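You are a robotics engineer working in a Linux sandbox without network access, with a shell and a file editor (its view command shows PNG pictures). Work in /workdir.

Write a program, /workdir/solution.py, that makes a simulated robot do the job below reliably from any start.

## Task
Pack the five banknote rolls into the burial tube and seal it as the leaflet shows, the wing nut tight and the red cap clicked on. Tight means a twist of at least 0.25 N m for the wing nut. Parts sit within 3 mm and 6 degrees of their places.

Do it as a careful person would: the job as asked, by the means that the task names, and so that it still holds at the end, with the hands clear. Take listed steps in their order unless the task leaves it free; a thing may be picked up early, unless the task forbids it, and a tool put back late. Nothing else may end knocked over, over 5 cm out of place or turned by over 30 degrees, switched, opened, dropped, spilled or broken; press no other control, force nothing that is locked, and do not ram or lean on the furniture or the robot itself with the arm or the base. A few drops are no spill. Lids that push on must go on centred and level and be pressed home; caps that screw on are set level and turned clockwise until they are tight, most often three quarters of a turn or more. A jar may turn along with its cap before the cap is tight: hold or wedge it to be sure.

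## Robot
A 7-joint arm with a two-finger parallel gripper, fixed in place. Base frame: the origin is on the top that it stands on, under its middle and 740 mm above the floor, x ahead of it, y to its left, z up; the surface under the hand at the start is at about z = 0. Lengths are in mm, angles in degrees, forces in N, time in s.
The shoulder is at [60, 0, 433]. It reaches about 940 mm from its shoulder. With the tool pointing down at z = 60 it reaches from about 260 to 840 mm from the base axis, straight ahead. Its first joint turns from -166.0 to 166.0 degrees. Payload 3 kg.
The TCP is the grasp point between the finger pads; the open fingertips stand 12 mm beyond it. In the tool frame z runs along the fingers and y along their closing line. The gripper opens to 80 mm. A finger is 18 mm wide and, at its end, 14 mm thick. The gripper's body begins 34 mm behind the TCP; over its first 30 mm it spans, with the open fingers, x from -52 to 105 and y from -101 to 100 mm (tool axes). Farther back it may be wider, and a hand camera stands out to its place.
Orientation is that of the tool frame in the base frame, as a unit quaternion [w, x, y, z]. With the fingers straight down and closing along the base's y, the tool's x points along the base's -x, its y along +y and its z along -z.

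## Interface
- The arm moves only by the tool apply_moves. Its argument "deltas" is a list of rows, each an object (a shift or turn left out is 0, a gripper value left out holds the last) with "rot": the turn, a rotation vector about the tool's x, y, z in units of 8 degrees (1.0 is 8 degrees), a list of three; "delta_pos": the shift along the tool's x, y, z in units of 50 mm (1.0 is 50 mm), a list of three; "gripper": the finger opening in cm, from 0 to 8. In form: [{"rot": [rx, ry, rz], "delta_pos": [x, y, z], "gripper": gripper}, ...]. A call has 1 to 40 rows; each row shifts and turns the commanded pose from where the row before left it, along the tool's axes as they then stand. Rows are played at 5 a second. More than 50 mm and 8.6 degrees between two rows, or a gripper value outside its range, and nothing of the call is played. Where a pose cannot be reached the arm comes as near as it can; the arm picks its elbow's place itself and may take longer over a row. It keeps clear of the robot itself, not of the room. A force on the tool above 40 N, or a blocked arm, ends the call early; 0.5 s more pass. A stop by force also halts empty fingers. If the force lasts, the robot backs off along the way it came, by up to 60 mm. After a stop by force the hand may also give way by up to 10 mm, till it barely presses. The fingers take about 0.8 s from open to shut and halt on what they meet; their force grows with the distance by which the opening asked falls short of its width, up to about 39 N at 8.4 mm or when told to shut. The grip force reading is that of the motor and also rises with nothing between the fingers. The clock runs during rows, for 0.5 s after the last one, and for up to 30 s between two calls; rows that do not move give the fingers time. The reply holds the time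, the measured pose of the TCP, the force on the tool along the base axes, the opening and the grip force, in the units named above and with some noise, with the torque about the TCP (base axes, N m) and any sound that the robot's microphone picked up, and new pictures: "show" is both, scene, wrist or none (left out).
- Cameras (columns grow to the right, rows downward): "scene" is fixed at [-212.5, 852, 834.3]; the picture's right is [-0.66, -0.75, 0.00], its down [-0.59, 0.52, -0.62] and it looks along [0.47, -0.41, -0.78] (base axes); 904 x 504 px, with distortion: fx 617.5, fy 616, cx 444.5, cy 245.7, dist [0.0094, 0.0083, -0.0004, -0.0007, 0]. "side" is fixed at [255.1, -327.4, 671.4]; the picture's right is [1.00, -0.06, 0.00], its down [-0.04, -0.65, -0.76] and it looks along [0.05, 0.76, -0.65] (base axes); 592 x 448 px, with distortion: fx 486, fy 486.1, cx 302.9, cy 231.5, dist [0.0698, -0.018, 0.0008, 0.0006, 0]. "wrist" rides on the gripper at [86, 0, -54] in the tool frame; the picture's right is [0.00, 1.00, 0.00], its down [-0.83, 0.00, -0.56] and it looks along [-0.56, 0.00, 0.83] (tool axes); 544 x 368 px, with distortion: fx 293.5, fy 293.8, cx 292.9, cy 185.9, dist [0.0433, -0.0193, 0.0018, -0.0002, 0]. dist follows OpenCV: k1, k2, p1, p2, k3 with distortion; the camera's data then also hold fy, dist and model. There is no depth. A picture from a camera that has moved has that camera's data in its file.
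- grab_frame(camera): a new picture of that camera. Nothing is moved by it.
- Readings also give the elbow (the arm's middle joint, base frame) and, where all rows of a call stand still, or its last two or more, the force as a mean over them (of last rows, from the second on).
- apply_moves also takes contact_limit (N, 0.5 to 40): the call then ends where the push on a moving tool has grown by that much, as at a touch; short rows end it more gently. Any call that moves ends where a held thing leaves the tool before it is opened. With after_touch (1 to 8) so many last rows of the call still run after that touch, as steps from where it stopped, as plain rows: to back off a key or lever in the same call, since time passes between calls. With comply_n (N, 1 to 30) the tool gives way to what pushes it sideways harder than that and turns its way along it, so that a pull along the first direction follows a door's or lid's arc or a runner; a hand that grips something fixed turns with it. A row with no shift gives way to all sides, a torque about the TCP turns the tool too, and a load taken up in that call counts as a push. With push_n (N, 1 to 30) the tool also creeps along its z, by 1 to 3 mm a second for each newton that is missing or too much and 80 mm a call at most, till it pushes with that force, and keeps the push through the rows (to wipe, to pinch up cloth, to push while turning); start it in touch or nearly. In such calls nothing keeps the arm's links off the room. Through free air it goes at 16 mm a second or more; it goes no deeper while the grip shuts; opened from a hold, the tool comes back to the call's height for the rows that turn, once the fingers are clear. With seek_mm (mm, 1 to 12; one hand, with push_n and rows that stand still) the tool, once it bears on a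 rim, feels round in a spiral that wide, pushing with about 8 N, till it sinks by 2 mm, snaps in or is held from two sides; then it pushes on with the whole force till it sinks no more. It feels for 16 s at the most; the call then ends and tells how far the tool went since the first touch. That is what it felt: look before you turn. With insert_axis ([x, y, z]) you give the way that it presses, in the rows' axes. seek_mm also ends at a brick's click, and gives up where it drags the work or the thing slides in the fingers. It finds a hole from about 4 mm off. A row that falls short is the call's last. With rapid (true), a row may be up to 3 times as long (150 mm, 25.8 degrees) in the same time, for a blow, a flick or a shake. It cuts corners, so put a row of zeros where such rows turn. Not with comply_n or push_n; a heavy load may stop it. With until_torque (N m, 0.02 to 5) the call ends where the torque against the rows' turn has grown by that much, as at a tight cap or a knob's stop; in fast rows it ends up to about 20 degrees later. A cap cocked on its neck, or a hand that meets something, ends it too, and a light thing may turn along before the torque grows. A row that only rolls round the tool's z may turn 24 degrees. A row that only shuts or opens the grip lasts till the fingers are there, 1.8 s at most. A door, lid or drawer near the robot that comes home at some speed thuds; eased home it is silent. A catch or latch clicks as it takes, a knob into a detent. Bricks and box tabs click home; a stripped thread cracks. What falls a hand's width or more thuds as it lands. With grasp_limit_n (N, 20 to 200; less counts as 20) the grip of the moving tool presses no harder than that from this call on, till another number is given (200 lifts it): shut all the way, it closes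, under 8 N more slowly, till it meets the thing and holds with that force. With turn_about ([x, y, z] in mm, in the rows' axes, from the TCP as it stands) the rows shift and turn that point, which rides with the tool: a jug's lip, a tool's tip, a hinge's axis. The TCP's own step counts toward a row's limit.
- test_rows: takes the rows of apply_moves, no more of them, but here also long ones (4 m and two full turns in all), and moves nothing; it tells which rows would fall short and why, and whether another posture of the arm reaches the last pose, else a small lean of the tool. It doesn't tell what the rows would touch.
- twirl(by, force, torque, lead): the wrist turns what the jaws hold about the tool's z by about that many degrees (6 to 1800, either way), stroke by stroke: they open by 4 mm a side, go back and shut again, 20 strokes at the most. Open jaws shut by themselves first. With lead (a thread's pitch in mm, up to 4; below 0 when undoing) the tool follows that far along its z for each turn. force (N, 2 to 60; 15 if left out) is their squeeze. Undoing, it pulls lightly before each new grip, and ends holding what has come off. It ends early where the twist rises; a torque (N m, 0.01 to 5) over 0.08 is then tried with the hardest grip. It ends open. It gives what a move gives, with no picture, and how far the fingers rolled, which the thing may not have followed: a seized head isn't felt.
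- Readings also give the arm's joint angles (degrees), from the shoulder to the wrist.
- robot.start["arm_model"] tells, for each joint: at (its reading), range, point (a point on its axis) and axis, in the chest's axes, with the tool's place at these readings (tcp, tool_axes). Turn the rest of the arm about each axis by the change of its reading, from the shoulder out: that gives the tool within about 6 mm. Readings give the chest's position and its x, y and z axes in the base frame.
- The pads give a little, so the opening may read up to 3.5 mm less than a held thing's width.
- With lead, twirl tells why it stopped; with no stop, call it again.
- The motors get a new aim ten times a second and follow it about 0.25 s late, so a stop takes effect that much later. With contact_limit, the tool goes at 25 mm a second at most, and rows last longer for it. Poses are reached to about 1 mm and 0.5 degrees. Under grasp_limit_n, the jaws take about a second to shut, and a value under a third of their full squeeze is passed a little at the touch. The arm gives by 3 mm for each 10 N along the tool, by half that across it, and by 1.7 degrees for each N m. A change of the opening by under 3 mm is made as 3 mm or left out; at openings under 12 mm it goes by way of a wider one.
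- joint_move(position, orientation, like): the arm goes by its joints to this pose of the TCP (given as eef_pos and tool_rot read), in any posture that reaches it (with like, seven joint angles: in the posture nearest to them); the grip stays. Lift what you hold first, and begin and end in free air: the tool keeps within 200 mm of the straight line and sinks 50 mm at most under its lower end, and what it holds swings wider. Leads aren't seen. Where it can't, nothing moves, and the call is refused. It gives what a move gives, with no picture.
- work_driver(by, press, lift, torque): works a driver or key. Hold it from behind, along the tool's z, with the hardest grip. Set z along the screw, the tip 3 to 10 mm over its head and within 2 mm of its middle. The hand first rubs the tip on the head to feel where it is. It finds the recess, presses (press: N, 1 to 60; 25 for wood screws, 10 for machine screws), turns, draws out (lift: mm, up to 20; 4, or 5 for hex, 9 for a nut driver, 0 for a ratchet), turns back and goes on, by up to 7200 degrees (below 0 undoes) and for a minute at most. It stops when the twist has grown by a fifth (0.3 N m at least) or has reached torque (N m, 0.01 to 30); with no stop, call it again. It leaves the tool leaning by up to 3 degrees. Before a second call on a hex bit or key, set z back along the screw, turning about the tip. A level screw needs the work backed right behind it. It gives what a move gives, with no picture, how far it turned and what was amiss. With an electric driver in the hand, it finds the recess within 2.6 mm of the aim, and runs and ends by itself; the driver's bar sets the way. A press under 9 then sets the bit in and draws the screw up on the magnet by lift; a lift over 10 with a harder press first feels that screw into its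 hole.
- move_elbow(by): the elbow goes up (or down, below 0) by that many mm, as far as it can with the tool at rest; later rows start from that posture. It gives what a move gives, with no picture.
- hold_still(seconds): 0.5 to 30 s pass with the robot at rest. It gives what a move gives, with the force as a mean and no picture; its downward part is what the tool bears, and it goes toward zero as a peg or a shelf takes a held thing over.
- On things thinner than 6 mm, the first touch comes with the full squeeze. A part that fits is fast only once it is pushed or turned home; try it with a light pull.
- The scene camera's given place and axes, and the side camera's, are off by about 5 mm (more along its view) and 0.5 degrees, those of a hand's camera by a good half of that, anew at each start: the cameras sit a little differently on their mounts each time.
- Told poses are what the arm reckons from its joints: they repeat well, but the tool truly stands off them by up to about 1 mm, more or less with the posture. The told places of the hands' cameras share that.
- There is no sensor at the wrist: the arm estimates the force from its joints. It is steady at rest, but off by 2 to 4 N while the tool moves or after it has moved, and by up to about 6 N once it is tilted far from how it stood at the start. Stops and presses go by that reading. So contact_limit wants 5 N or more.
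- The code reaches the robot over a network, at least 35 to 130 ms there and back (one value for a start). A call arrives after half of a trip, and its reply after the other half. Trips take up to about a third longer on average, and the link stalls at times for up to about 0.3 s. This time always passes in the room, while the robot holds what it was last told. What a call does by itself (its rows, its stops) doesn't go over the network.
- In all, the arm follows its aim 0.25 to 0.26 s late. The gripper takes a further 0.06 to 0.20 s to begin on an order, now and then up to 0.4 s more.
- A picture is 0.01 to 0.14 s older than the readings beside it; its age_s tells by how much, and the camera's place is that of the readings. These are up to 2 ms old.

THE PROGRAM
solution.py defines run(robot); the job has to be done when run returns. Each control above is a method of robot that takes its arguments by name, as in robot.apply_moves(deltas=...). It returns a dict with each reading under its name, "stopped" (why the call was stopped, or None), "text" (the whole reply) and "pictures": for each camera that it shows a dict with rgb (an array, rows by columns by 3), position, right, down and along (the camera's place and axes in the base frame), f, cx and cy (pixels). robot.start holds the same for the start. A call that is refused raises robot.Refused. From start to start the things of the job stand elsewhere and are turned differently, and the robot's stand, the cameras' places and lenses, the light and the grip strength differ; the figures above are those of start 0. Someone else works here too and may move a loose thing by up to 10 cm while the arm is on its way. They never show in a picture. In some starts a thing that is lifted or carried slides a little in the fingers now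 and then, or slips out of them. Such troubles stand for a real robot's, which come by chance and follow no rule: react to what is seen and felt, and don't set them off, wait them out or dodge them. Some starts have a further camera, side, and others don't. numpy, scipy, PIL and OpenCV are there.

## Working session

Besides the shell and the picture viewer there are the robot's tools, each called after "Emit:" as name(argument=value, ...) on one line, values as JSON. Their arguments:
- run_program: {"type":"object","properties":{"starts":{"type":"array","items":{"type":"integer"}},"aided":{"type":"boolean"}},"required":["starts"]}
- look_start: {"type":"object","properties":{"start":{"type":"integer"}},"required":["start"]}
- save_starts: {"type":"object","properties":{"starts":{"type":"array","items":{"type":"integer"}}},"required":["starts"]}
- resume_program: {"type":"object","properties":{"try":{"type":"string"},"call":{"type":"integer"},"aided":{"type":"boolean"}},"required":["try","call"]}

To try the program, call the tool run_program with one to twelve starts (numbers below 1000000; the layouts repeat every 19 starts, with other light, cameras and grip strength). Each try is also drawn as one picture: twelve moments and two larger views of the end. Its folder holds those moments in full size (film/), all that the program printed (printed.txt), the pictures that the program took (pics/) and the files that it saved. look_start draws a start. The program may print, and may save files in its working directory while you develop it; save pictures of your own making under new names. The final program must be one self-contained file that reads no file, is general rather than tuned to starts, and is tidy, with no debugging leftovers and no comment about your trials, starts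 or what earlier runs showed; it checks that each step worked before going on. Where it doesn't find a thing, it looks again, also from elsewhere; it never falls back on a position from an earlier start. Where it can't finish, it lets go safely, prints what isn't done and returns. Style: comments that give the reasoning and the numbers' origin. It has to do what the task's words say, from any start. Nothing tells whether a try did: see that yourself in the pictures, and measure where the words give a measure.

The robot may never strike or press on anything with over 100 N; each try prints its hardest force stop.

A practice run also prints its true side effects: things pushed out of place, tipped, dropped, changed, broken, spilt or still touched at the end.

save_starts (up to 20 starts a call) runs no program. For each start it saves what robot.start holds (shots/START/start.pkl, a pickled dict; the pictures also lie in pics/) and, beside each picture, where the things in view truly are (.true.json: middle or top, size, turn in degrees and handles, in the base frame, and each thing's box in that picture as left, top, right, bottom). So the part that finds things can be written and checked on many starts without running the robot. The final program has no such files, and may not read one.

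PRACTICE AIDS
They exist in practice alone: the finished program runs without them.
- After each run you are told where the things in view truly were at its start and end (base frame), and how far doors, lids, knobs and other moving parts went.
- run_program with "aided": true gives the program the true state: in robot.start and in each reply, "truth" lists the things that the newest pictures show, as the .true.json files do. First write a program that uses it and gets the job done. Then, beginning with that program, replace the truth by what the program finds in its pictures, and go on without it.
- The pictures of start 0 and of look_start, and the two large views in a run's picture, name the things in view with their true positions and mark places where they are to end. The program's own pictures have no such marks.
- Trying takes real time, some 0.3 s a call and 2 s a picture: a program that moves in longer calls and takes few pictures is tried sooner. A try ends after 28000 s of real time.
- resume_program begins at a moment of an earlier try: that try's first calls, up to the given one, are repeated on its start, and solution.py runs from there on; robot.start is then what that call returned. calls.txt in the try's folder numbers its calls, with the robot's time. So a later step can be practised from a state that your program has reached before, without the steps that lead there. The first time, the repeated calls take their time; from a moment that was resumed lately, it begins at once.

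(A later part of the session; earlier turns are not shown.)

```bash
cd /workdir && cat src/h_hand.py
```

```text
# ---------------------------------------------------------------------------------------------
# Taking parts and putting them down

# The squeeze in N: gentle for paper and for the thin cap, the gripper's full force for the rest.
FULL_SQUEEZE = 200
SQUEEZE = {"roll": 26, "cap": 26}
TOUCH = 7       # N; the force reading is off by up to 4 N while the arm moves


def unspun(found, before):
    """A round part's turn about its own axis cannot be seen, so it stays as it was taken to be."""
    if found.name in SYMMETRY:
        return found
    return Thing(found.shape, pose(swing(before.T[:3, 2], found.T[:3, 2])[:3, :3] @ before.T[:3, :3], found.T[:3, 3]))


class Hands(Bench):
    def relocated(self, thing, views):
        """The thing as fresh pictures show it, close to where it was thought to be."""
        others, small = self.screens(thing), thing.name in SMALL
        flat = min(abs(wrap(tilt_of(thing.T), 90)), abs(tilt_of(thing.T) - LYING["nut"])) < 0.5
        slack = np.array([2, 2, 0, 0, 0, 5] if flat else [2, 2, 1, 2, 2, 4])
        found = thing
        for size in (1, 0.4) if small else ():
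            found = best_motion(found, shakes(found.middle, size * slack), views, others, "fine")[1]
        found = fit(found, views, others, 1.5 * slack, (2, 1.5) if small else (5, 3.5, 2.5, 1.5))
        merit, sights = merit_of(found, views[-1:], others), evidence(found, views[-1:], others)[1]
        self.trace("relocated", thing=thing, found=found, views=views, merit=merit, sights=sights)
        if sights > 0.25 and merit < 0.7 * sure(thing.name):
            raise Trouble(f"the {thing.name} is not where it was")
        return self.replace(thing, unspun(found, thing))

    def take(self, thing, hold, berth):
        """Go over the thing, look again from two heights, grip it and lift it."""
        arm, opening, self.hold = self.arm, hold.width + hold.spare, hold
        self.travel(berth.q)
        views = [self.look(opening=80)]
        self.review(views[0], thing)
        thing = self.relocated(thing, views)
        above = raised(thing.T @ berth.turned_by @ hold.T, 60)
        if arm.aim[2, 3] > above[2, 3] + 30:
            wide = room(np.array(between(above, arm.aim, 20, 10)), 80, self.things()).min() > 3
            arm.glide(above, opening=80 if wide else opening)
            views.append(self.look())
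            self.review(views[-1], thing)
            thing = self.relocated(thing, views)
        tool = thing.T @ berth.turned_by @ hold.T
        if room(tool[None], opening, self.things(thing))[0] < 0.8:
            tool = raised(tool, lowest_lift(tool[None], opening, self.things(thing), (0, 1.5))[0][0])
        if room(np.array(between(arm.aim, tool, 10, 10)), opening, self.things(thing)).min() < 0.3:
            raise Trouble(f"there is no room to take the {thing.name}")
        arm.glide(raised(tool, min(30, arm.aim[2, 3] - tool[2, 3])), opening=opening, speed=60)
        stopped = arm.move(tool, speed=25, contact_limit=TOUCH + 1)
        if stopped and norm(arm.tool[:3, 3] - tool[:3, 3]) > 2:
            raise Trouble(f"the fingers met something on the way to the {thing.name}")
        arm.clicked = False
        arm.grip(0, grasp_limit_n=SQUEEZE.get(thing.name, FULL_SQUEEZE))
        self.trace("gripped", goal=tool)
        if not self.grips():
            arm.grip(opening)
            raise Trouble(f"the {thing.name} is not between the fingers")
        self.loose.remove(thing)
        self.held = Thing(thing.shape, inv(tool) @ thing.T @ berth.turned_by)
        arm.glide((raised(arm.aim, 12), 40), raised(arm.aim, berth.top[2, 3] - arm.aim[2, 3]), speed=120, loaded=True)

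    def grips(self):
        """The pads give and have grooves, so the opening may read up to 3.5 mm too little."""
        return max(1, self.hold.width - 5) < self.arm.width < self.hold.width + 3

    def study_load(self, view):
        """Measure how the part sits in the fingers."""
        tool = self.arm.tool
        thing = self.held.moved(tool)
        if hidden(thing.skin, view.eye, self.things(), 1).mean() > 0.15:
            return      # the rod can get between the camera and the load
        found, merit = pose_in_hand(thing, view, tool, put(tool, Z * PAD))
        self.trace("in hand", thing=thing, found=unspun(found, thing), views=[view], merit=merit)
        if not self.grips() or merit < 0.13:
            raise Trouble(f"the {thing.name} is not seen in the hand")
        self.held = unspun(found, thing).moved(inv(tool))

    def stack_error(self, view):
        """Where this picture shows the foot and what is built on it, as a motion from where they
        are thought to be. It takes up the arm's own error in this posture."""
        group = [self.foot, self.frame] + self.built
        motion = correction(group, [view], self.screens(*group), [2, 2, 0.5, 0.1, 0.1, 0.3], (4, 3, 2, 1.5))
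        self.trace("stack", thing=self.foot, found=self.foot.moved(motion), views=[view], group=[t.moved(motion) for t in group])
        return motion

    def watch_carrier(self, view):
        """The carrier has play on the rod and turns freely. Note how a picture shows it and its
        rolls now; returns that motion."""
        error, others = self.stack_error(view), self.screens(*self.built[2:])
        group = [t.moved(error) for t in self.built[2:]]
        turns = slides(group[0].T, [0], [0], range(-20, 21))
        merit = sum(matches(t, turns, [view], others + [o for o in group if o is not t]) * (0.3 if t.name == "roll" else 1)
                    for t in group)     # a roll has play in its cup, so it counts for less
        motion = turns[merit.argmax()]
        group = [t.moved(motion) for t in group]
        likeness, sights = evidence(group[0], [view], others + group[1:])
        if sights < 0.25 or likeness < 0.5 * sure("carrier"):
            return np.eye(4)    # with the camera's side of the hand down, it is out of view from high up
        motion = inv(error) @ correction(group, [view], others, [0.5, 0.5, 0, 0, 0, 2], (3, 2, 1.5)) @ motion @ error
        self.trace("cups", thing=self.built[2].moved(error), found=self.built[2].moved(error @ motion), views=[view], group=[t.moved(error @ motion) for t in self.built[2:]], like=likeness, sights=sights, off=wrap(heading_of((motion @ self.built[2].T)[:, 0]) - self.heading, 72))
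        self.built[2:] = [t.moved(motion) for t in self.built[2:]]
        return motion

    def aim_load(self, berth):
        """Look at the load and at its goal; returns the hand pose that would seat it."""
        view, goal = self.look(), berth.goal
        self.study_load(view)
        if goal.depth and self.held.name == "roll":
            goal.T = self.watch_carrier(view) @ goal.T
        return (self.stack_error(view) if goal.depth else np.eye(4)) @ goal.T @ berth.turned_by @ inv(self.held.T)

    def bring(self, berth):
        """Carry the part to just above where it first meets something; returns the seating pose."""
        self.travel(berth.q)
        seat, depth = self.aim_load(berth), berth.goal.depth or berth.goal.fall[1]
        way = [raised(seat, max(berth.top[2, 3] - seat[2, 3], depth + 12)), raised(seat, depth + 8)]
        if room(np.array(between(*way, 10, 10)), self.arm.width, self.things()).min() < -1:
            raise Trouble(f"there is no room for the hand with the {self.held.name}")
        self.arm.glide(*way, speed=120)
        if berth.goal.depth:
            seat = self.aim_load(berth)
            self.arm.glide(raised(seat, depth + 4), speed=30)
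        return seat

    def lower(self, berth, seat):
        """Lower the part till it is home, or as far as the hand has room. Where it catches on a
        rim, feel round for the way in."""
        arm, name, goal = self.arm, self.held.name, berth.goal
        (lift,), (clear,) = lowest_lift(seat[None], self.hold.width + 8, self.things(), goal.fall)
        if clear < -1 and goal.depth:
            raise Trouble(f"there is no room for the hand with the {name}")
        aimed = seat[:2, 3]
        for feel in (True, True, False):
            # Slowly where it enters and where it lands, as a stop comes 0.25 s late.
            inside = max(lift, arm.tool[2, 3] - seat[2, 3] - 10)
            way = [(inside, 12), (max(lift, min(inside, 4)), 25), (lift or -2.5, 8)]
            stopped = arm.move(*((raised(seat, h), pace) for h, pace in way), contact_limit=TOUCH, loaded=True)
            self.trace("lowered", goal=seat, lift=lift)
            if not self.grips():
                raise Trouble(f"the {name} left the fingers on its way in")
            if not stopped or arm.tool[2, 3] < seat[2, 3] + max(lift + 2.5, 4 if goal.peek else 6):
                return
            if not (feel and goal.depth):
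                raise Trouble(f"the {name} does not go down to its place")
            arm.move(rest=2, loaded=True, push_n=8, seek_mm=3, insert_axis=(-arm.tool[2, :3]).tolist())
            self.trace("felt", goal=seat, text=arm.reply["stopped"])
            arm.aim = arm.tool
            seat = shift((arm.tool[:3, 3] - seat[:3, 3]) * [1, 1, 0]) @ seat
            if norm(seat[:2, 3] - aimed) > 7:
                raise Trouble(f"the {name} slid off beside its place")

    def press(self, force, way):
        """Press straight down, slowly as the stop comes 0.25 s late, and ease off again. The arm
        gives by up to half a millimetre for each newton."""
        arm, give = self.arm, force / 2 + 2
        if not arm.move(raised(arm.aim, -way - give), speed=6, contact_limit=force, loaded=True):
            arm.move(raised(arm.aim, give), speed=25, loaded=True)
        self.trace("pressed", text=self.arm.reply["stopped"])

    def let_go(self, height):
        """Open just enough, and leave straight up."""
        arm = self.arm
        arm.grip(self.hold.width + 8)
        self.held = None
        arm.aim = arm.tool if arm.astray() else arm.aim
        arm.glide((raised(arm.aim, 16), 40), raised(arm.aim, max(20, height - arm.aim[2, 3])))

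    def back_off(self):
        """After trouble: up and clear. A load that is gone has fallen about where it was."""
        arm = self.arm
        arm.move(rest=2, loaded=True)
        if self.held and not self.grips():
            lost, self.held = self.held.moved(arm.tool), None
            self.loose.append(lost.moved(shift(Z * (self.level(lost.middle) - lost.skin[:, 2].min()))))
        top = aloft(arm.tool, self.body(), self.things())
        arm.move((raised(arm.tool, 16), 40), top, speed=100)

    def trace(self, *what, **data):
        pass
```

```bash
cd /workdir && cat src/i_job.py; cat w/build.py; cat w/dev.py
```

```text
# ---------------------------------------------------------------------------------------------
# The job

# The hand cannot follow these parts all the way down beside the rod; they slide the rest (mm).
FALL = {"ring": 25, "puck": 65, "carrier": 20, "roll": 11}

TIGHT_TWIST = 0.5       # N m: twice the 0.25 asked for, as one reading is only good to 0.15
WINGS_CLEAR = 62        # the opening that lets the jaws swing round the wings


class Job(Hands):
    def goals(self, name):
        if name == "roll":
            # The cups on the robot's side are hardest to reach, so they are filled while the
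            # cups beside them are still empty.
            cups = sorted((self.built[2].T @ shift(cup + Z * CUP_FLOOR) for cup in CUPS), key=lambda T: norm(T[:3, 3] - SHOULDER))
            free = [T for T in cups if gap(put(T, [30 * Z]), self.built[3:]) > 10]
            return [Goal(free[0], CUP_RIM - CUP_FLOOR, (0, FALL[name]))]
        return [Goal(self.foot.T @ shift(Z * SEATS[name]) @ turn(Z * yaw), ROD_TIP - SEATS[name], (0, FALL.get(name, 3)), peek=True)
                for yaw in (range(0, 180, 15) if name == "nut" else [0])]

    # -- Finding the next part

    def examine(self, name, place, *old):
        """Close looks for a part near a place: from above, then at a slant, which tells its height
        and which end is which. What is found takes the old one's place among the loose things."""
        views, facing, thing, others = [], None, None, self.screens(*old)
        for lean in (25, 2, 2):
            views.append(self.look_at(place, 215 if SHAPES[name].radius < 40 else 300, facing, 180, lean))
            found = self.search(name, views, place, old)
            if thing:       # what the earlier looks made of it stays in the running
                thing = fit(thing, views, others, [2, 2, 2, 3, 3, 3], (2, 1.5))
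                found.append(self.settled(merit_of(thing, views, others), thing, views, others))
            merit, thing = max(found, key=lambda f: f[0], default=(0, None))
            self.trace("examined", thing=(old or [thing])[0], found=thing, views=views, merit=merit)
            if merit < (0.5 if len(views) == 1 else 1) * sure(name):
                break
            place, lying, clear = thing.middle, abs(thing.T[2, 2]) < 0.7, 1
            if name == "cap" or name == "roll" and lying:
                thing, clear = right_way_up(thing, views, others)
                self.trace("ends", thing=thing, found=thing, views=views, clear=clear)
            needed = 3 if name in ("washer", "nut") and tilt_of(thing.T) > 1 else 2
            if len(views) >= needed and (clear >= 1 or len(views) == 3):
                self.loose = [t for t in self.loose if t not in old] + [thing]
                return True
            # The cap's hole shows from its ends; its dome and a roll's print show from the sides.
            endwise = name == "cap" and len(views) == 1
            facing = heading_of(thing.T[:, 2]) + 90 * (not endwise) if lying else heading_of(-self.arm.tool[:, 0]) + 90
        self.loose = [t for t in self.loose if t not in old]
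        return False

    def find(self, name):
        """The parts of this name that are surely seen. If there are none, those in doubt get a
        close look; then the whole table is searched again, each time from elsewhere."""
        def known(doubt):
            return [t for t in self.loose if t.name == name and t.doubt == doubt]

        for thing in () if known(False) else known(True):
            self.examine(name, thing.middle, thing)
        for x, facing in ((0, 90), (-170, 0), (150, 0)):
            if known(False):
                break
            for _, guess in self.search(name, self.sweep(x, facing))[:3]:
                if self.examine(name, guess.middle):
                    break
        return known(False)

    # -- Getting it into the hand

    def free_places(self, shape, *but):
        """Open places on the board, the most open and the best to reach first."""
        grid = put(self.board.T, level_grid(np.arange(-110, 111, 20.0), np.arange(-310, 311, 20.0), BOARD_TOP)).reshape(-1, 3)
        things = self.things(self.table, self.board, *but)
        low, high = (gap(grid[:, None] + Z * z, things, far=far) for z, far in ((8, 70), (110, 160)))
        merit = low + 0.5 * high - 0.15 * np.abs(norm(grid - SHOULDER * [1, 1, 0], axis=1) - 400)
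        inside = (BOARD_HALF - np.abs(put(inv(self.board.T), grid)[:, :2])).min(1)
        places = []
        for k in np.argsort(-merit):
            if min(low[k] - 10, inside[k] + 8) > shape.high[0] and all(norm(grid[k] - p) > 70 for p in places):
                places.append(grid[k])
        return places[:5]

    def rests(self, shape, *but):
        """Goals at open places: first standing, then also lying for the parts that can."""
        lying = turned([tipped(LYING[shape.name])], 60) if shape.name in LYING else []
        for attitudes in (turned(UPRIGHT, 30 if shape.name in SYMMETRY else 360, SYMMETRY.get(shape.name, 360)), lying):
            for place, R in itertools.product(self.free_places(shape, *but), attitudes):
                yield Goal(pose(R, place - R @ shape.middle * [1, 1, 0] - Z * (shape.skin @ R[2]).min()), fall=(0, 8))

    def stopover(self, shape, plan_for, goals, *but):
        """What plan_for makes of the first rest from which the part can be taken to its goal;
        failing that, of the first rest that it can reach at all."""
        fallback = None
        for rest in self.rests(shape, *but):
            plan = plan_for([rest])
            if plan and Choice([Thing(shape, rest.T)], self.things(*but), self.arm.q).transfer(goals):
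                return plan
            fallback = fallback or plan
        return fallback

    def fetch(self, name):
        """Take a part in a hold that gets it to its place; returns the berth there. If there is no
        such hold, the part is first set down at an open place."""
        for _ in range(3):
            parts, goals = self.find(name), self.goals(name)
            choice = Choice(parts, self.things(), self.arm.q, self.shunned)
            plan = choice.transfer(goals)
            if plan:
                self.trace("plan " + name, hold=plan[1], take=plan[2].cost, leave=plan[3].cost)
                self.take(*plan[:3])
                return plan[3]
            plan = self.stopover(SHAPES[name], choice.transfer, goals, *parts[:len(parts) == 1])
            if not plan:
                break
            self.trace("restage", place=plan[3].goal.T[:3, 3], hold=plan[1], take=plan[2].cost, leave=plan[3].cost)
            self.take(*plan[:3])
            self.loose.append(self.deliver(plan[3]))
        raise Trouble(f"the hand finds no way to put the {name} in its place")

    def way_to(self, goals):
        """A berth at one of the goals for the load as it sits in the hand now, or None."""
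        return best_berth(self.held.shape, Hold(inv(self.held.T), self.hold.width), goals, self.things(), self.arm.q)

    def set_aside(self):
        """Put the load down at an open place."""
        berth = self.stopover(self.held.shape, self.way_to, self.goals(self.held.name))
        if not berth:
            raise Trouble(f"there is no place to put the {self.held.name} down")
        thing = self.deliver(berth)
        self.loose.append(Thing(thing.shape, thing.T, doubt=True))

    # -- Putting it in its place

    def carrier_turn(self):
        """By how much the carrier is turned from the leaflet's way, one cup toward the leaflet."""
        return wrap(heading_of(self.built[2].T[:, 0]) - self.heading, 72)

    def crank(self, goal):
        """A roll that goes in off centre turns the carrier; still held, it serves as a crank to
        turn it back. Its play in the cup takes up one degree."""
        self.arm.move(raised(self.arm.tool, 1), speed=10)       # pressed on, the carrier would tilt
        goal.T = self.watch_carrier(self.look()) @ goal.T
        off = self.carrier_turn()
        if abs(off) > 1.5:
            rod, cup = self.foot.T[:3, 3], goal.T[:3, 3]
            way = put(about(rod, turn(-Z * (off + np.sign(off)))), cup) - cup
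            self.arm.move(shift(way) @ self.arm.aim, speed=8, contact_limit=TOUCH, loaded=True)
            self.trace("cranked", off=off)
            goal.T = self.watch_carrier(self.look()) @ goal.T

    def deliver(self, berth):
        """Bring the held part to a berth and leave it there; returns it as it should stand."""
        shape, goal = self.held.shape, berth.goal
        try:
            self.lower(berth, self.bring(berth))
            if goal.depth and shape.name == "roll":
                self.crank(goal)
            if goal.depth and shape.name == "lid":
                self.press(18, 3)     # on top of the 7 N of the landing
        except Trouble:     # what slips out right over its place may still land in it
            if self.grips() or norm((self.held.moved(self.arm.tool).T - goal.T)[:2, 3]) > 10:
                raise
        self.let_go(berth.top[2, 3])
        return Thing(shape, goal.T @ berth.turned_by)

    def sight(self, thing, view):
        """A part that should be at its place on the stack: as it fits best there, and as it fits
        best hanging higher up, each with its merit."""
        error, others = self.stack_error(view), self.screens()
        seated = fit(thing.moved(error), [view], others, [1, 1, 0.5, 0.5, 0.5, 3], (3, 2, 1.5))
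        hung = best_motion(seated, np.array([shift(Z * h) for h in np.arange(4, 70, 1.5)]), [view], others)[1]
        hung = fit(best_motion(hung, shakes(hung.middle, [1, 1, 2, 4, 4, 3]), [view], others)[1], [view], others, [2, 2, 3, 4, 4, 4], (3, 2, 1.5))
        self.trace("placed", thing=thing, found=seated, views=[view], merit=merit_of(seated, [view], others), sights=evidence(seated, [view], others)[1],
                   free=merit_of(hung, [view], others), dz=hung.middle[2] - seated.middle[2], tilt=tilt_of(hung.T))
        return [(merit_of(t, [view], others), unspun(t.moved(inv(error)), thing)) for t in (seated, hung)]

    def confirm(self, thing, share=0.8):
        """See that the part is at its place, if need be from a second side, and count it as built.
        If it isn't, it counts as loose again."""
        for facing in (None, 90, 135):
            view = (self.look(opening=80) if facing is None else
                    self.look_at(thing.middle, 220, heading_of(-self.arm.tool[:, 0]) + facing, 180, 10))
            (merit, seated), (other, hung) = self.sight(thing, view)
            if other > 1.15 * merit and hung.middle[2] - thing.middle[2] < 3.5 and tilt_of(hung.T) < 6:
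                merit, seated = other, hung
            if merit > share * sure(thing.name) and other < 1.15 * merit:
                self.built.append(seated)
                return True
        self.loose.append(hung if other > 1.2 * sure(thing.name) else Thing(thing.shape, thing.T, doubt=True))
        return False

    def add(self, name, attempt):
        """One attempt to put a part in its place. One that is still held is first tried as it is."""
        berth = self.way_to(self.goals(name)) if self.held and attempt % 3 else None
        if self.held and not berth:
            self.set_aside()
        if berth or self.find(name):
            return self.confirm(self.deliver(berth or self.fetch(name)))
        print(f"The {name} is not on the table; it may have got to its place after all.")
        return self.confirm(Thing(SHAPES[name], self.goals(name)[0].T), 0.6)

    def square_carrier(self, attempt):
        """See from above that the full carrier stands square: 3 degrees put a roll 2 mm off its
        place. If it doesn't, the last roll is put in once more, which cranks it."""
        if len(self.built) < 8 and not self.add("roll", attempt):
            return False
        self.watch_carrier(self.look_at(self.built[2].middle, 260))
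        self.trace("square", off=self.carrier_turn())
        if abs(self.carrier_turn()) < 3:
            return True
        roll = self.built.pop()
        again = attempt < 3 and Choice([roll], self.things(), self.arm.q).transfer(self.goals("roll"))
        (self.loose if again else self.built).append(roll)
        return not again

    # -- Screwing the nut down and pressing the cap on

    def hover(self, tip, rolls, leans):
        """Go 50 mm over the pose that has the fingertips at a point, turned so that the hand can
        then roll through these angles, and leaning as little as the arm allows; returns that pose.
        A rod near the robot leaves little choice between a folded elbow and the camera mast, so if
        need be the joints may go right to their ends."""
        for lean, spare in itertools.product(leans, (3, 1, -1)):
            ways = []
            for heading in range(0, 360, 10):
                start = shift(tip) @ stance(heading, lean) @ shift(-Z * FINGERTIP)
                path = [start @ turn(Z * angle) for angle in rolls] + [raised(start, 50)]
                found = best_posture(path, self.things(), self.arm.q, spare)
                ways += [(found[0], found[1][-1], start)] if found else []
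            if ways:
                _, q, start = min(ways, key=lambda way: way[0])
                self.travel(q)
                return start
        raise Trouble("the hand cannot get over the rod")

    def watch_nut(self):
        """Measure the nut's turn and height on the rod; returns it as the arm has to aim at it."""
        view, nut = self.look(opening=80), self.built.pop()
        error, others = self.stack_error(view), self.screens()
        down = Thing(nut.shape, error @ self.foot.T @ shift(Z * NUT_DOWN))
        steps = np.array([shift(Z * height) for height in range(9)])
        merit, found = max((best_motion(Thing(nut.shape, down.T @ turn(Z * yaw)), steps, [view], others, "fine")
                            for yaw in range(0, 180, 4)), key=lambda f: f[0])
        found = fit(found, [view], others, [0.4, 0.4, 1, 0, 0, 3], (2, 1.5))
        self.trace("nut", thing=down, found=found, views=[view], merit=merit_of(found, [view], others))
        seen = merit_of(found, [view], others) > 0.7 * sure("nut")
        self.built.append(found.moved(inv(error)) if seen else nut)
        if not seen:
            raise Trouble("the nut is not seen on the rod")
        return found

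    def pull_tight(self):
        """Turn on in small steps while the nut resists; returns whether it is tight. The twist
        grows by about 0.02 N m a degree, and is judged by the mean of four readings."""
        twists = []
        while len(twists) < 4 or len(twists) < 18 and 0.2 < np.mean(twists[-4:]) < TIGHT_TWIST:
            self.arm.move(self.arm.aim @ turn(Z * 3), rest=2, loaded=True)
            twists.append(self.arm.reply["torque"][2])
        self.trace("pulled", twists=str(twists))
        return np.mean(twists[-4:]) >= TIGHT_TWIST

    def stroke(self, start):
        """Grip the hub and roll clockwise to half a turn past start; returns whether it is tight."""
        arm = self.arm
        arm.grip(0, grasp_limit_n=FULL_SQUEEZE)
        if arm.width < self.hold.width - 5:
            raise Trouble("the nut is not between the fingers")
        for _ in range(8):
            done = 90 + twist(start @ turn(Z * 90), arm.aim)[2]
            marks = [start @ turn(Z * angle) for angle in (90, 180) if angle > done + 2]
            if not marks or not arm.move(*marks, until_torque=0.35, loaded=True):
                break
            if self.pull_tight():
                return True
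        return False

    def tighten(self, attempt):
        """Screw the nut down by half turns; after each the jaws are square to the wings again.
        The wrist needs 60 degrees more for the last pull."""
        arm, self.hold = self.arm, HOLDS["nut"][0]
        start = self.hover(put(self.built[-1].T @ self.hold.T, Z * FINGERTIP), (240, 120, 0), [0])
        tool = self.watch_nut().T @ self.hold.T
        square = heading_of((inv(start) @ tool)[:, 0]) % 180
        start = pose(start[:3, :3], tool[:3, 3])
        arm.glide(*(raised(start, 50) @ turn(Z * square * share) for share in (0.5, 1)), opening=WINGS_CLEAR)
        if arm.move((raised(arm.aim, -25), 100), raised(arm.aim, -50), speed=25, contact_limit=TOUCH + 1):
            raise Trouble("the fingers met something on the way to the nut")
        tight = False
        try:
            # The hand follows the nut down, but stays clear of the washer.
            lowest = put(self.foot.T, Z * NUT_DOWN)[2] + self.hold.T[2, 3]
            for _ in range(18):     # 7.5 mm of thread take 12 half turns
                tight = self.stroke(start)
                if tight:
                    break
                arm.grip(WINGS_CLEAR)
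                arm.glide(start @ turn(Z * 90), start, sweep=8 if arm.astray() else 20)
                start = raised(start, -min(THREAD_PITCH / 2, max(0, start[2, 3] - lowest)))
                arm.glide(start, loaded=True)
        finally:
            arm.grip(WINGS_CLEAR)
        arm.glide((raised(arm.aim, 25), 60), raised(arm.aim, 50))
        self.watch_nut()
        return tight and self.built[-1].T[2, 3] - self.foot.T[2, 3] < NUT_DOWN + 2.5

    def click_cap(self, attempt):
        """Press the cap home with the shut fingertips; such fits take up to about 25 N. It is on
        once it has clicked, or if the hardest press still leaves it at the height of its place."""
        arm, home = self.arm, Thing(SHAPES["cap"], self.goals("cap")[0].T)
        tool = self.hover(put(home.T, Z * home.shape.high[2]), [0], (0, 4, 8, 12))
        tool = self.stack_error(self.look(opening=80)) @ tool
        arm.grip(0, grasp_limit_n=SQUEEZE["cap"])
        arm.glide(raised(tool, 18), speed=60)
        arm.move(raised(tool, -3), speed=12, contact_limit=TOUCH)
        self.trace("touched", goal=tool)
        self.press(min(30 + 3 * attempt, 36), max(0, arm.tool[2, 3] - tool[2, 3]))
        height = arm.tool[2, 3] - tool[2, 3]
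        self.trace("cap", goal=tool, clicked=arm.clicked)
        arm.glide(raised(tool, 50), speed=60, loaded=True)
        self.built.pop()
        return self.confirm(home) and (arm.clicked or attempt >= 2 and height < 0.8)

    # -- The whole

    def persist(self, name, work):
        """Try a step till it has worked. After trouble, what was known of the part is in doubt."""
        self.shunned = []
        for attempt in range(7):
            try:
                if work(attempt):
                    return
                print(f"The {name} is not yet as it should be.")
            except (Trouble, self.robot.Refused) as trouble:
                print(f"Trouble with the {name}: {trouble}.")
                self.shunned.append(self.hold)
                self.back_off()
                for thing in self.loose:
                    thing.doubt |= thing.name == name
        raise Trouble(f"seven attempts with the {name} failed")

    def steps(self):
        """The leaflet's steps: what each does, the part it is about, and one attempt at it."""
        for name in ["ring", "puck", "carrier"] + ["roll"] * 5 + ["pipe", "lid", "washer", "nut", "cap"]:
            if name == "pipe":
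                yield "square the carrier", "roll", self.square_carrier
            yield f"put the {name} on", name, partial(self.add, name)
            if name == "nut":
                yield "tighten the nut", name, self.tighten
        yield "click the cap home", "cap", self.click_cap

    def withdraw(self):
        """Let go of any load, on something that bears it, and take the hand clear."""
        if self.held:
            try:
                self.set_aside()
            except Trouble:
                self.arm.move(raised(self.arm.tool, -self.arm.tool[2, 3]), speed=25, contact_limit=TOUCH)
                self.let_go(TRAVEL_HEIGHT)
        self.arm.move(raised(self.arm.tool, 60), speed=100)


def run(robot):
    job = Job(robot)
    steps = list(job.steps())
    try:
        job.survey()
        while steps:
            job.persist(*steps[0][1:])
            steps.pop(0)
        print("The tube is packed and sealed.")
    except Trouble as trouble:
        print(f"Stopped: {trouble}. Not done: {', '.join(step[0] for step in steps)}.")
    job.withdraw()
import glob,sys
s=''.join(open(f).read() for f in sorted(glob.glob('/workdir/src/[a-y]_*.py')))
for f in sys.argv[1:]: s+='\n\n'+open(f).read()
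compile(s,'solution.py','exec'); open('/workdir/solution.py','w').write(s); print(s.count('\n'),'lines')
import pickle, os, time
np.set_printoptions(precision=1, suppress=True, linewidth=200)
def LOG(*a):
    with open('log.txt','a') as f: f.write(' '.join(map(str,a))+'\n')
_print=print
def print(*a): LOG(*a); _print(*a)
class Count:
    def __init__(s, r, n=0): s.r=r; s.n=n; s.start=r.start; s.Refused=r.Refused; s.truth=r.start.get('truth') or []
    def __getattr__(s, k):
        f=getattr(s.r,k)
        def g(**a):
            s.n+=1; o=f(**a)
            t=[l for l in o['text'].split('\n') if any(w in l.lower() for w in('sound','heard','thud','click','crack'))]
            if t: print(f'   #{s.n} SOUND',t)
            if o.get('stopped'): LOG(f'   #{s.n} STOP {k}:',o['stopped'][:170])
            if o.get('truth'): s.truth=o['truth']
            return o
        return g
def _draw(view,things,others,zoom,label,size=300):
    im=(255*(view.rgb[:,:,::-1]/255.)**.75).astype(np.uint8)
    u=view.pixels(zoom.skin).clip(0,view.size); m=(u.min(0)+u.max(0))/2; s=size/2/((u.max(0)-u.min(0)).max()/2+12); o=size/2-s*m
    im=cv2.warpAffine(im,np.array([[s,0,o[0]],[0,s,o[1]]]),(size,size),flags=cv2.INTER_CUBIC)
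    for t in things:
        for p in view.pixels(view.outline(t,[x for x in things if x is not t]+others)[0])*s+o: cv2.circle(im,(int(p[0]*16),int(p[1]*16)),10,(0,255,255) if t.shape.tint in('red','orange') else (0,0,255),-1,cv2.LINE_AA,4)
    cv2.putText(im,label,(3,14),0,.45,(255,255,0),1); return im
def LEAN(h): return round(float(np.degrees(np.arctan2(h.T[2,0],-h.T[2,2]))))
def _trace(self,what,thing=None,found=None,views=None,group=None,goal=None,hold=None,**d):
    if hold: d['lean']=LEAN(hold); d['w']=float(hold.width)
    a=self.arm; n=self.robot.n; s=f"#{n} {a.reply['clock']:.0f}s {what}"
    if found is not None:
        s+=f" {found.name} d{found.middle-thing.middle} r{thing.T[:3,:3]@twist(thing.T,found.T)}"
        TT=[t for t in self.robot.truth if t['name'].split()[-1]==found.name]
        if TT: t=min(TT,key=lambda t:norm(t['centre']-found.middle)); s+=f" E{found.middle-t['centre']} t{tilt_of(found.T):.0f}/{t['tilt']}"
        cv2.imwrite(f'v{n:03d}_{what.replace(" ","")}.png',_draw(views[-1],group or [found],[],found,f'{n} {what} {found.name}'))
        v=views[-1]; pickle.dump(dict(rgb=v.rgb.astype(np.uint8),T=v.T,told=v.told,focal=v.focal,centre=v.centre,dist=v.dist,clear=v.clear,tool=a.tool,width=a.width,name=found.name,thing=thing.T,found=found.T),open(f'p{n:03d}_{what.replace(" ","")}.pkl','wb'))
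    else:
        s+=f" p{a.tool[:3,3]} w{a.width} g{a.reply['grasp_force']} F{a.force}"
        if goal is not None: s+=f" off{a.tool[:3,3]-goal[:3,3]}"
    LOG(s,' '.join(f'{k}={round(v,2) if isinstance(v,float) else v}' for k,v in d.items() if v is not None and k!='stopped'))
Hands.trace=_trace
_persist=Job.persist
def _p(self,name,work): _persist(self,name,work); save(self,name)
Job.persist=_p
_run=run
def run(robot): _run(Count(robot))
def save(b,tag):
    st=dict(n=b.robot.n,mount=b.mount,camera=b.camera,board=b.board.T,foot=b.foot.T,leaflet=b.leaflet.T,loose=[(t.name,t.T,t.doubt) for t in b.loose],built=[(t.name,t.T,False) for t in b.built],held=b.held and (b.held.name,b.held.T),aim=b.arm.aim)
    pickle.dump(st,open(f'state{b.robot.n:03d}.pkl','wb')); LOG(f'== {tag} at call {b.robot.n}')
def restore(cls,robot,st):
    b=cls.__new__(cls); b.robot=Count(robot,st['n']); b.arm=Arm(b.robot); A=np.array
    b.mount,b.camera=A(st['mount']),A(st['camera']); b.lay_out(A(st['board'])); b.foot=Thing(FOOT,A(st['foot'])); b.leaflet=Thing(LEAFLET,A(st['leaflet']))
    b.hold=None; b.loose,b.built=([Thing(SHAPES[x[0]],A(x[1]),*x[2:]) for x in st[k]] for k in('loose','built')); b.held=st['held'] and Thing(SHAPES[st['held'][0]],A(st['held'][1])); b.arm.aim=A(st['aim'])
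    return b
```

```bash
cd /workdir && ls runs | tail -14; sed -n 1,40p runs/020_start92/log.txt | cut -c1-220; sed -n 28,46p runs/020_start92/calls.txt | cut -c1-420
```

```text
019_start74
019_start75
020_start76
020_start77
020_start78
020_start79
020_start80
020_start81
020_start82
020_start83
020_start88
020_start89
020_start90
020_start92
#16 23s calibrated p[344.6 -56.9 261.6] w80.0 g0.0 F[-0.4 -0.4 -0.4] miss=0.26 foot=[np.float64(0.56), np.float64(0.53), np.float64(0.52)]
#16 23s plan ring p[344.6 -56.9 261.6] w80.0 g0.0 F[-0.4 -0.4 -0.4] take=17.88 leave=19.68 lean=43 w=6.0
#18 56s relocated ring d[0.2 0.6 0. ] r[-0. -0.  0.] E[ 0.1 -0.4  0. ] t0/0 merit=0.49 sights=0.85
#20 58s relocated ring d[-0.   0.1  0. ] r[0. 0. 0.] E[ 0.1 -0.3  0. ] t0/0 merit=0.46 sights=0.72
#23 62s gripped p[334.1 122.   26.9] w5.0 g43.2 F[ 3.2 -1.9  1.8] off[-0.3 -0.1 -0.1] 
#26 67s in hand ring d[-0.2  0.1  1.6] r[-0.8 -0.2 -0. ] E[ 0.7 -1.1  0.6] t1/1 merit=0.4
#26 67s stack None d[ 0.2 -0.3  0.5] r[ 0.1  0.  -0. ] 
#28 70s in hand ring d[-0.   0.1 -0.1] r[ 0.3  0.  -0. ] E[ 0.2 -0.5  0.7] t0/0 merit=0.48
#28 70s stack None d[-0.2  0.6  0.2] r[-0.2  0.1  0. ] 
#30 79s lowered p[339.9   4.9  49.6] w4.8 g42.8 F[ 1.9 -1.2  2. ] off[-1.3  0.8 19.6] lift=19.14
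#33 83s stack None d[0.  0.1 0.4] r[-0.   0.1  0. ] 
#33 83s placed ring d[ 0.6 -0.6  0.3] r[-0.1  0.1  0. ] E[ 0.4 -1.2  0.2] t0/0 merit=0.49 sights=0.86 free=0.53 dz=0.15 tilt=2.77
== ring at call 33
#33 83s plan puck p[339.4   5.7 239.4] w79.8 g0.1 F[ 0.5 -0.8 -0.1] take=82.91 leave=58.87 lean=38 w=54.0
Trouble with the puck: the hand did not arrive (None).
#45 98s examined puck d[ 0.2 -0.3 -0. ] r[ 0. -0.  0.] E[ 0.2 -0.9  0. ] t0/0 merit=0.57
#50 107s examined puck d[ 0.2 -0.3 -0. ] r[-0.  -0.  -0.1] E[ 0.1 -0.8  0. ] t0/0 merit=0.59
#50 107s plan puck p[245.  119.5 158.5] w79.8 g0.0 F[ 2.9 -2.5  0.6] take=96.35 leave=60.16 lean=38 w=54.0
#54 118s relocated puck d[0.2 0.4 0. ] r[-0. -0.  0.] E[ 0.3 -0.4  0. ] t0/0 merit=0.57 sights=1.0
#56 120s relocated puck d[0.1 0.2 0. ] r[ 0. -0.  0.] E[ 0.4 -0.2  0. ] t0/0 merit=0.57 sights=1.0
#59 124s gripped p[223.1  22.3  25.1] w53.0 g42.7 F[ 1.  -1.4  3.6] off[0.7 0.2 0.1] 
#63 130s in hand puck d[-0.4 -0.  -0.6] r[ 2.3 -2.   0. ] E[ 0.2 -0.3 -0.4] t3/0 merit=0.57
#63 130s stack None d[ 0.1 -0.1  0.4] r[ 0. -0.  0.] 
#65 133s in hand puck d[ 0.3 -0.4  0.2] r[ 0. -0.  0.] E[ 0.6  0.3 -0.4] t0/3 merit=0.57
#65 133s stack None d[-0.1 -0.2  0.1] r[ 0.  -0.1  0. ] 
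#67 140s lowered p[352.2 -45.6 100.9] w53.0 g43.0 F[ 0.9 -3.4 -0.3] off[ 1.   0.8 51.6] lift=51.54
#70 144s stack None d[0.1 0.1 0.8] r[-0.1  0.1 -0. ] 
#70 144s placed puck d[0.4 0.3 0.9] r[-0.1  0.1 -0. ] E[ 0.2 -0.3  0.9] t0/0 merit=0.57 sights=0.8 free=0.59 dz=0.76 tilt=2.66
== puck at call 70
#70 144s plan carrier p[351.7 -45.3 230.9] w79.8 g0.1 F[ 0.1  0.1 -0.4] take=26.01 leave=18.18 lean=43 w=16.0
#74 153s relocated carrier d[0.4 0.2 0. ] r[-0. -0.  0.] E[ 0.5 -0.4  0. ] t0/0 merit=0.62 sights=1.0
#76 155s relocated carrier d[-0. -0.  0.] r[-0.  -0.   0.1] E[ 0.5 -0.4  0. ] t0/0 merit=0.65 sights=1.0
#79 159s gripped p[244.3 120.7  53.5] w14.2 g42.7 F[ 0.  -2.9  2.4] off[ 0.2 -0.1  0.4] 
#82 164s in hand carrier d[-0.  -0.4 -0.2] r[-0.3 -0.1  0.1] E[ 0.3 -0.3 -0.2] t0/0 merit=0.55
#82 164s stack None d[-0.3  0.   0.1] r[-0.1 -0.1 -0. ] 
#84 166s in hand carrier d[ 0.4 -0.1 -0.3] r[ 0.  -0.   0.2] E[ 0.9 -0.4  0.1] t0/0 merit=0.56
#84 166s stack None d[0. 0. 0.] r[0. 0. 0.] 
#86 175s lowered p[350.4 -48.4 101.9] w14.2 g43.3 F[ 0.9 -1.6  0.6] off[-0.7  0.6 10.2] lift=10.0
#89 179s stack None d[ 0.2 -0.1  0.4] r[-0.  0.  0.] 
#89 179s placed carrier d[0.  0.6 0.7] r[-0.1  0.  -0. ] E[-0.2 -1.   0.7] t0/0 merit=0.58 sights=0.93 free=0.58 dz=0.57 tilt=0.11
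28 69.8 s apply_moves
29 70.8 s apply_moves
30 78.8 s apply_moves
31 79.9 s apply_moves
32 81.9 s apply_moves
33 83.4 s apply_moves
34 87.3 s joint_move
35 89.2 s joint_move
36 90.4 s apply_moves
37 91.4 s apply_moves
38 92.7 s apply_moves
39 94.4 s joint_move
40 97.1 s joint_move
41 97.9 s apply_moves
42 100.5 s joint_move
43 102.3 s joint_move
44 104.8 s joint_move
45 106.4 s joint_move
46 107.2 s apply_moves
```

```bash
cd /workdir && cat w/pm.py; cat w/t25.py; cat w/ed.py; cat w/lib.py; cat w/mock.py
```

```text
# plan-only with one part moved by <=100 mm to a free flat place
exec(open('/workdir/w/po.py').read().split("if __name__=='__main__':\n    for a")[0])
def moved(b,t,rng):
    for _ in range(300):
        d=rng.normal(size=3)*[1,1,0]; d=unit(d)*rng.uniform(40,100)
        x=t.moved(shift(d)@about(t.middle,turn(Z*rng.uniform(-30,30))))
        if 3<tilt_of(x.T)<45: x=x.moved(about(x.middle,swing(x.T[:3,2],Z)))
        x=x.moved(shift(Z*(b.level(x.middle)-x.skin[:,2].min())))
        if gap(x.skin,b.things(t,b.table,b.board))>3 and gap(x.skin,[b.board])>-.5 and gap(np.concatenate([o.skin for o in b.things(t,b.table,b.board,b.walls)]),[x])>3: return x
k=int(sys.argv[1]); rng=np.random.default_rng(k)
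names=sys.argv[3:] or ['ring','puck','carrier','roll','pipe','lid','washer','nut','cap']
for s in range(k%2,19,int(sys.argv[2])):
    for name in names:
        b=scene(s,rng.random()<.5); T=[t for t in b.loose if t.name==name]
        if not T: continue
        t=T[rng.integers(len(T))]; x=moved(b,t,rng)
        if x is None: continue
        b.replace(t,x); t0=time.time()
        try: o=play(b,[name])
        except Exception as e: o='CRASH '+repr(e)
        print(s,name,put(inv(b.board.T),x.middle).round(),x.middle.round(),o,f'T{time.time()-t0:.0f}',flush=True)
exec(open('/workdir/w/t22.py').read().split("\nif __name__")[0])
def last(run,s,k=-1):
    f=sorted(glob.glob(f'/workdir/runs/{run:03d}_start{s}/state*.pkl'))[k]; return st(run,s,int(f[-7:-4]))
def blame(tool,op,things):
    return [(t.name or [k for k,v in globals().items() if v is t.shape][:1],round(float(gap(put(tool,HAND_BODY),[t])),1),round(float(gap(put(tool,finger_points(op)),[t])),1)) for t in things if room(tool[None],op,[t])[0]<5]
if __name__=='__main__':
  b=last(17,25); print([(t.name,t.middle.round()) for t in b.loose+b.built[-2:]])
  home=Thing(SHAPES["cap"], b.goals("cap")[0].T); tool=shift(put(home.T, Z * (home.shape.high[2] + FINGERTIP))) @ stance(0)
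  print(tool[:3,3],[len(postures(tool@turn(Z*a))) for a in range(0,360,40)], [best_posture([tool@turn(Z*a),raised(tool@turn(Z*a),50)],b.things(),b.arm.q) is not None for a in range(0,360,40)])
  q=postures(tool); print(arm_gap(q,b.things()).max(), [(t.name,arm_gap(q,[t]).max().round()) for t in b.things()])
def sub(f,a,b):
    f=[x for x in __import__('glob').glob('/workdir/src/*.py') if x.split('/')[-1].startswith(f)][0]
    s=open(f).read(); assert s.count(a)==1,(f,a,s.count(a)); open(f,'w').write(s.replace(a,b))
def cut(f,a,z,b):
    "replace from a up to (not including) z"
    f=[x for x in __import__('glob').glob('/workdir/src/*.py') if x.split('/')[-1].startswith(f)][0]
    s=open(f).read(); assert s.count(a)==1,(f,a,s.count(a)); i=s.index(a); k=s.index(z,i+len(a)) if z else len(s); open(f,'w').write(s[:i]+b+s[k:])
import glob,sys,os,json,pickle,time
sys.path.insert(0,'/workdir/w')
for _f in sorted(glob.glob('/workdir/src/[a-y]_*.py')): exec(compile(open(_f).read(),_f,'exec'))
np.set_printoptions(precision=2,suppress=True,linewidth=200)
from mos import mos
def pic(f):
    d=json.load(open(f[:-4]+'.json')); d['rgb']=cv2.imread(f)[:,:,::-1].copy(); return d
def rundir(n): return glob.glob(f'/workdir/runs/{n:03d}_*')[0]
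def wpic(run,n,cam='wrist'): return pic(f'{rundir(run)}/pics/{n:03d}_{cam}.png')
def draw(view,things,others=(),zoom=None,size=440,label='',sc=1.5,mask=False):
    im=(255*(view.rgb[:,:,::-1]/255.)**.75).astype(np.uint8)
    if mask: im[view.clear==0]//=2
    uvs=[view.pixels(view.outline(t,[o for o in list(others)+list(things) if o is not t])[0]) for t in things]
    if zoom is not None:
        u=view.pixels(put(zoom.T,zoom.shape.skin)).clip(0,view.size); m=(u.min(0)+u.max(0))/2; s=size/2/((u.max(0)-u.min(0)).max()/2+10); W=(size,size); o=size/2-s*m
    else: s=sc; o=np.zeros(2); W=tuple((view.size*s).astype(int))
    im=cv2.warpAffine(im,np.array([[s,0,o[0]],[0,s,o[1]]]),W,flags=cv2.INTER_CUBIC)
    for k,uv in enumerate(uvs):
        for u in uv*s+o: cv2.circle(im,(int(u[0]*16),int(u[1]*16)),12,[(0,0,255),(0,255,255),(255,0,255),(255,255,0)][k%4],-1,cv2.LINE_AA,4)
    cv2.putText(im,label,(3,14),0,.5,(0,255,255),1); return im
def load_log(run,s):
    d=pickle.load(open(f'/workdir/runs/{run:03d}_start{s}/log.pkl','rb'))
    for e in d['log']:
        v=View(e['pic']); v.tag=e['tag']
        v.clear=v.without([put(e['tool'],block.corners) for block in fingers(e['width'])],2)
        e['view']=v
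    return d
import tr
NM={'ring':'ring','puck':'puck','carrier':'carrier','roll':'roll','pipe':'pipe','lid':'lid','washer':'washer','nut':'nut','cap':'cap'}
def true_of(d,name): return [t for t in d['truth'] if t['name'].split()[-1]==name]
def err(d,th):
    T=true_of(d,th.shape.name)
    if not T: return '?'
    t=min(T,key=lambda t:norm(t['centre']-th.middle)); return f"d{(th.middle-t['centre']).round(1)} tilt {tilt_of(th.T):.0f}/{t['tilt']} yaw {heading_of(th.T[:,0]):.0f},{heading_of(th.T[:,2]):.0f}/{t['yaw']:.0f}"
def setup(run,s):
    d=load_log(run,s); V=[e['view'] for e in d['log']]; n=sum(v.tag=='survey' for v in V); k=n+sum(v.tag=='foot' for v in V)
    B=rough_board(V[:n]); r=np.arange(-21,22,3)
    B1=best_motion(Thing(BOARD,B),slides(B,r,r,np.arange(-3,3.1,.75)),V[:n],[])[1].T
    m,P,miss=calibrate(V[:k],B1,[STAND])
    for v in V: v.T=v.told@m
    return d,V,k,P
def pview(f):
    d=pickle.load(open(f,'rb')); t=d['told']
    v=View(dict(right=t[:3,0],down=t[:3,1],along=t[:3,2],position=t[:3,3],f=d['focal'][0],fy=d['focal'][1],cx=d['centre'][0],cy=d['centre'][1],dist=d['dist'],rgb=d['rgb'])); v.T=d['T']; v.clear=d['clear']; v.d=d
    return v
def mkview(d):
    t=d['told']; v=View(dict(right=t[:3,0],down=t[:3,1],along=t[:3,2],position=t[:3,3],f=d['focal'][0],fy=d['focal'][1],cx=d['centre'][0],cy=d['centre'][1],dist=d['dist'],rgb=d['rgb'])); v.T=d['T']; v.clear=d['clear']; v.d=d; v.tag=d.get('tag'); return v
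def sets():
    for s,T,V,k,P in pickle.load(open('/workdir/w/sets.pkl','rb')):
        class R: start=tr.start(s)
        b=Bench(R); b.lay_out(P); yield s,dict(truth=T),[mkview(v) for v in V],k,b
# kinematic stand-in for smoke tests: python3 w/mock.py START [dev files]
exec(open('/workdir/w/t9.py').read().split("if __name__")[0])
COL=dict(ring=(45,45,45),puck=(80,115,170),carrier=(150,150,130),roll=(190,142,100),pipe=(130,135,135),lid=(95,98,98),washer=(160,160,150),nut=(170,170,160),cap=(170,40,40))
@lru_cache(None)
def faces(shape):
    F=[]
    for s in shape.solids:
        if isinstance(s,Tube):
            a=np.linspace(0,2*np.pi,29); o=np.c_[np.cos(a),np.sin(a),0*a]; C=lambda r,z:np.r_[s.at,z]+r*o
            zs=np.linspace(s.z0,s.z1,int((s.z1-s.z0)/25)+2)
            L=[C(s.bore,s.z0)]+[C(s.radius_at(z),z) for z in zs]+[C(s.bore,z) for z in zs[::-1]]
            for A,B in zip(L,L[1:]): F+=[[A[i],A[i+1],B[i+1],B[i]] for i in range(28)]
        else:
            h=ConvexHull(s.corners)
            for t,e in zip(h.simplices,h.equations):
                p=s.corners[t]; p=p if np.cross(p[1]-p[0],p[2]-p[0])@e[:3]>0 else p[::-1]; F.append([p[0],p[1],p[2],p[2]])
    return np.array(F)
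class Mock:
    class Refused(Exception): pass
    def __init__(s,n):
        s.b=bench(n); s.start=tr.start(n); s.q=np.array(s.start['joint angles']); s.T=s.b.arm.tool.copy(); s.w=80.; s.held=None; s.clock=0; s.rng=np.random.default_rng(n); s.cam=s.b.camera; s.least=(9,''); s.n=0; s.slip=float(os.environ.get('SLIP',0)); s.turned=0
        s.L=s.b.loose; B=s.b.board.T
        for k in range(5-sum(t.name=='roll' for t in s.L)): s.L.append(Thing(SHAPES['roll'],B@shift([-110+55*(4-k),295,8])))
        for k,nm in enumerate(set(SHAPES)-{t.name for t in s.L}): s.L.append(Thing(SHAPES[nm],B@shift([-60+70*k,-265,8])))
    def picture(s):
        p=dict(s.start['pictures']['wrist']); C=s.T@s.cam; p.update(position=C[:3,3],right=C[:3,0],down=C[:3,1],along=C[:3,2]); v=View(p); b=s.b
        im=np.full((368*2,544*2,3),(110,110,102),np.uint8); P=lambda x:((v.pixels(x)*2+.5).clip(-4000,4000)*8).astype(np.int32)
        def rect(hx,hy,z,x,c):
            g=put(b.board.T,np.concatenate([np.linspace(a,e,30) for a,e in rectangle(hx,hy,z,x)])); cv2.fillPoly(im,[P(g[(g-v.eye)@v.T[:3,2]>20])],c,8,3) if ((g-v.eye)@v.T[:3,2]>20).sum()>2 else 0
        rect(150,350,8,0,(150,150,140)); rect(144,344,8,0,(70,105,72)); rect(68.6,68.6,16,30,(180,180,165)); rect(60.8,60.8,16,30,(80,82,82))
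        items=[(t,COL[t.name]) for t in s.L]+[(b.fittings,(170,170,160)),(Thing(Shape(FOOT.solids[1:]),b.foot.T) if not hasattr(s,'ft') else s.ft,(105,108,108)),(b.leaflet,(200,200,185))]; s.ft=items[-2][0]
        items.append((Thing(Shape(fingers(s.w)),s.T),(70,70,70)))
        F=np.concatenate([put(t.T,faces(t.shape)) for t,c in items]); c=np.concatenate([np.tile(c,(len(faces(t.shape)),1)) for t,c in items])
        N=unit(np.cross(F[:,2]-F[:,0],F[:,3]-F[:,1])); M=F.mean(1); k=((N*(v.eye-M)).sum(1)>0)&(((F-v.eye)@v.T[:3,2]).min(1)>15)
        F,c,N,M=F[k],c[k],N[k],M[k]; c=c*(.65+.35*N@unit(np.array([.3,.4,1.])))[:,None]*(1+.002*M[:,2:].clip(0,60)); U=P(F)
        for i in np.argsort(-F[:,:,2].max(1)*-3-norm(M-v.eye,axis=1)): cv2.fillConvexPoly(im,U[i],c[i].tolist(),8,3)
        p['rgb']=(blur(cv2.resize(im,None,fx=.5,fy=.5,interpolation=cv2.INTER_AREA).astype(np.float32),.6)+s.rng.normal(0,1.5,(368,544,3))).clip(0,255).astype(np.uint8); return p
    def reply(s,show=None,stopped=None):
        x,y,z,w=Rotation.from_matrix(s.T[:3,:3]).as_quat(); s.n+=1
        return {'eef_pos':s.T[:3,3].copy(),'tool_rot':[w,x,y,z],'width':s.w,'joint angles':s.q,'force':[0,0,0],'torque':[0,0,max(0,s.turned-2160)*.02+s.rng.normal()*.1],'grasp_force':0,'clock':s.clock,'stopped':stopped,'text':'','pictures':{'wrist':s.picture()} if show else {},
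          'truth':[dict(name=t.name,centre=t.middle,tilt=round(tilt_of(t.T))) for t in s.L]}
    def go(s,T,q):
        s.T,s.q=T,q
        if s.held is not None: s.L[s.held[0]]=Thing(s.L[s.held[0]].shape,T@s.held[1])
        b=s.b; fixed=[b.table,b.board,b.frame,b.fittings,b.walls,b.foot,b.leaflet,STAND]
        g=min(gap(put(T,HAND_BODY),fixed+s.L,far=5),gap(put(T,finger_points(round(s.w))),fixed,far=5),arm_gap(q,fixed)+8)
        if g<0.3 and s.least[1]!=s.n: print(f'  !! call {s.n+1} gap {g:.1f}'); s.least=(g,s.n)
    def drop(s):
        i=s.held[0]; t=s.L[i]; s.held=None; b=s.b; off=t.T[:2,3]-b.foot.T[:2,3]; R=t.T[:3,:3]; R=swing(R[:,2],Z)[:3,:3]@R if tilt_of(t.T)<40 else R
        if norm(off)<3: s.L[i]=Thing(t.shape,pose(R,put(b.foot.T,Z*(SEATS[t.name]-(t.name=='nut')*min(7.5,s.turned/288)))))
        elif t.name=='roll' and norm(t.middle[:2]-b.foot.T[:2,3])<40: s.L[i]=Thing(t.shape,pose(np.eye(3),np.r_[t.middle[:2],50]))
        else: t=Thing(t.shape,pose(R,t.T[:3,3])); s.L[i]=t.moved(shift(Z*(b.level(t.middle)-t.skin[:,2].min())))
    def apply_moves(s,deltas,show=None,**o):
        assert 1<=len(deltas)<=40
        for r in deltas:
            s.clock+=.2
            if 'gripper' in r:
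                w=r['gripper']*10; assert 0<=w<=80
                if s.held is not None and w>s.w: s.drop()
                if s.held is None:
                    ys=np.arange(-s.w/2,s.w/2+.1,.25); G=np.array([(x,y,z) for y in ys for x in(-6,0,6) for z in(-1,4,9,11)]); old=s.w; s.w=w
                    for i,t in enumerate(s.L):
                        k=t.shape.distance(put(inv(t.T)@s.T,G))<0
                        if k.any() and np.ptp(G[k,1])>w+1: s.w=float(np.ptp(G[k,1])); s.held=(i,shift([0,-(G[k,1].max()+G[k,1].min())/2,0])@inv(s.T)@t.T)
            d=np.array(r.get('delta_pos',[0,0,0]))*50; a=np.array(r.get('rot',[0,0,0]))*8; assert norm(d)<=50 and (norm(a)<=8.6 or norm(a[:2])+norm(d)<.5 and norm(a)<=24),(d,a)
            T=s.T@shift(d)@turn(a)
            if s.held is not None and 'contact_limit' in o and put(T@s.held[1],s.L[s.held[0]].shape.skin)[:,2].min()<s.b.level(T[:3,3])-.3: return s.reply(show,'contact')
            if 'contact_limit' in o and s.w<1 and T[2,3]<213.9: return s.reply(show,'contact')
            s.go(T,follow(s.q[None],[T])[0,-1])
            if s.held is not None and s.L[s.held[0]].name=='nut' and norm(d)<.5 and a[2]>1:
                s.turned+=a[2]
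                if 'until_torque' in o and (s.turned>2175 or s.rng.random()<.01): return s.reply(show,'torque')
            if s.held is not None and d@T[2,:3]>10 and s.rng.random()<s.slip: s.drop(); s.w=0.; return s.reply(show,'the held thing left the tool')
        return s.reply(show)
    def joint_move(s,position,orientation,like):
        for q in np.linspace(s.q,like,8): s.go(frames(q)[6],q)
        s.clock+=2; return s.reply()
os.makedirs(f'/tmp/mock{sys.argv[1]}',exist_ok=True); os.chdir(f'/tmp/mock{sys.argv[1]}'); os.system('rm -f *')
for f in sys.argv[2:]: exec(compile(open('/workdir/'+f).read(),f,'exec'))
m=Mock(int(sys.argv[1])); t0=time.time(); run(m); print('end',m.n,'calls',round(time.time()-t0),'s',[(t.name,*put(inv(m.b.foot.T),t.T[:3,3]).round().tolist()) for t in m.L])
```

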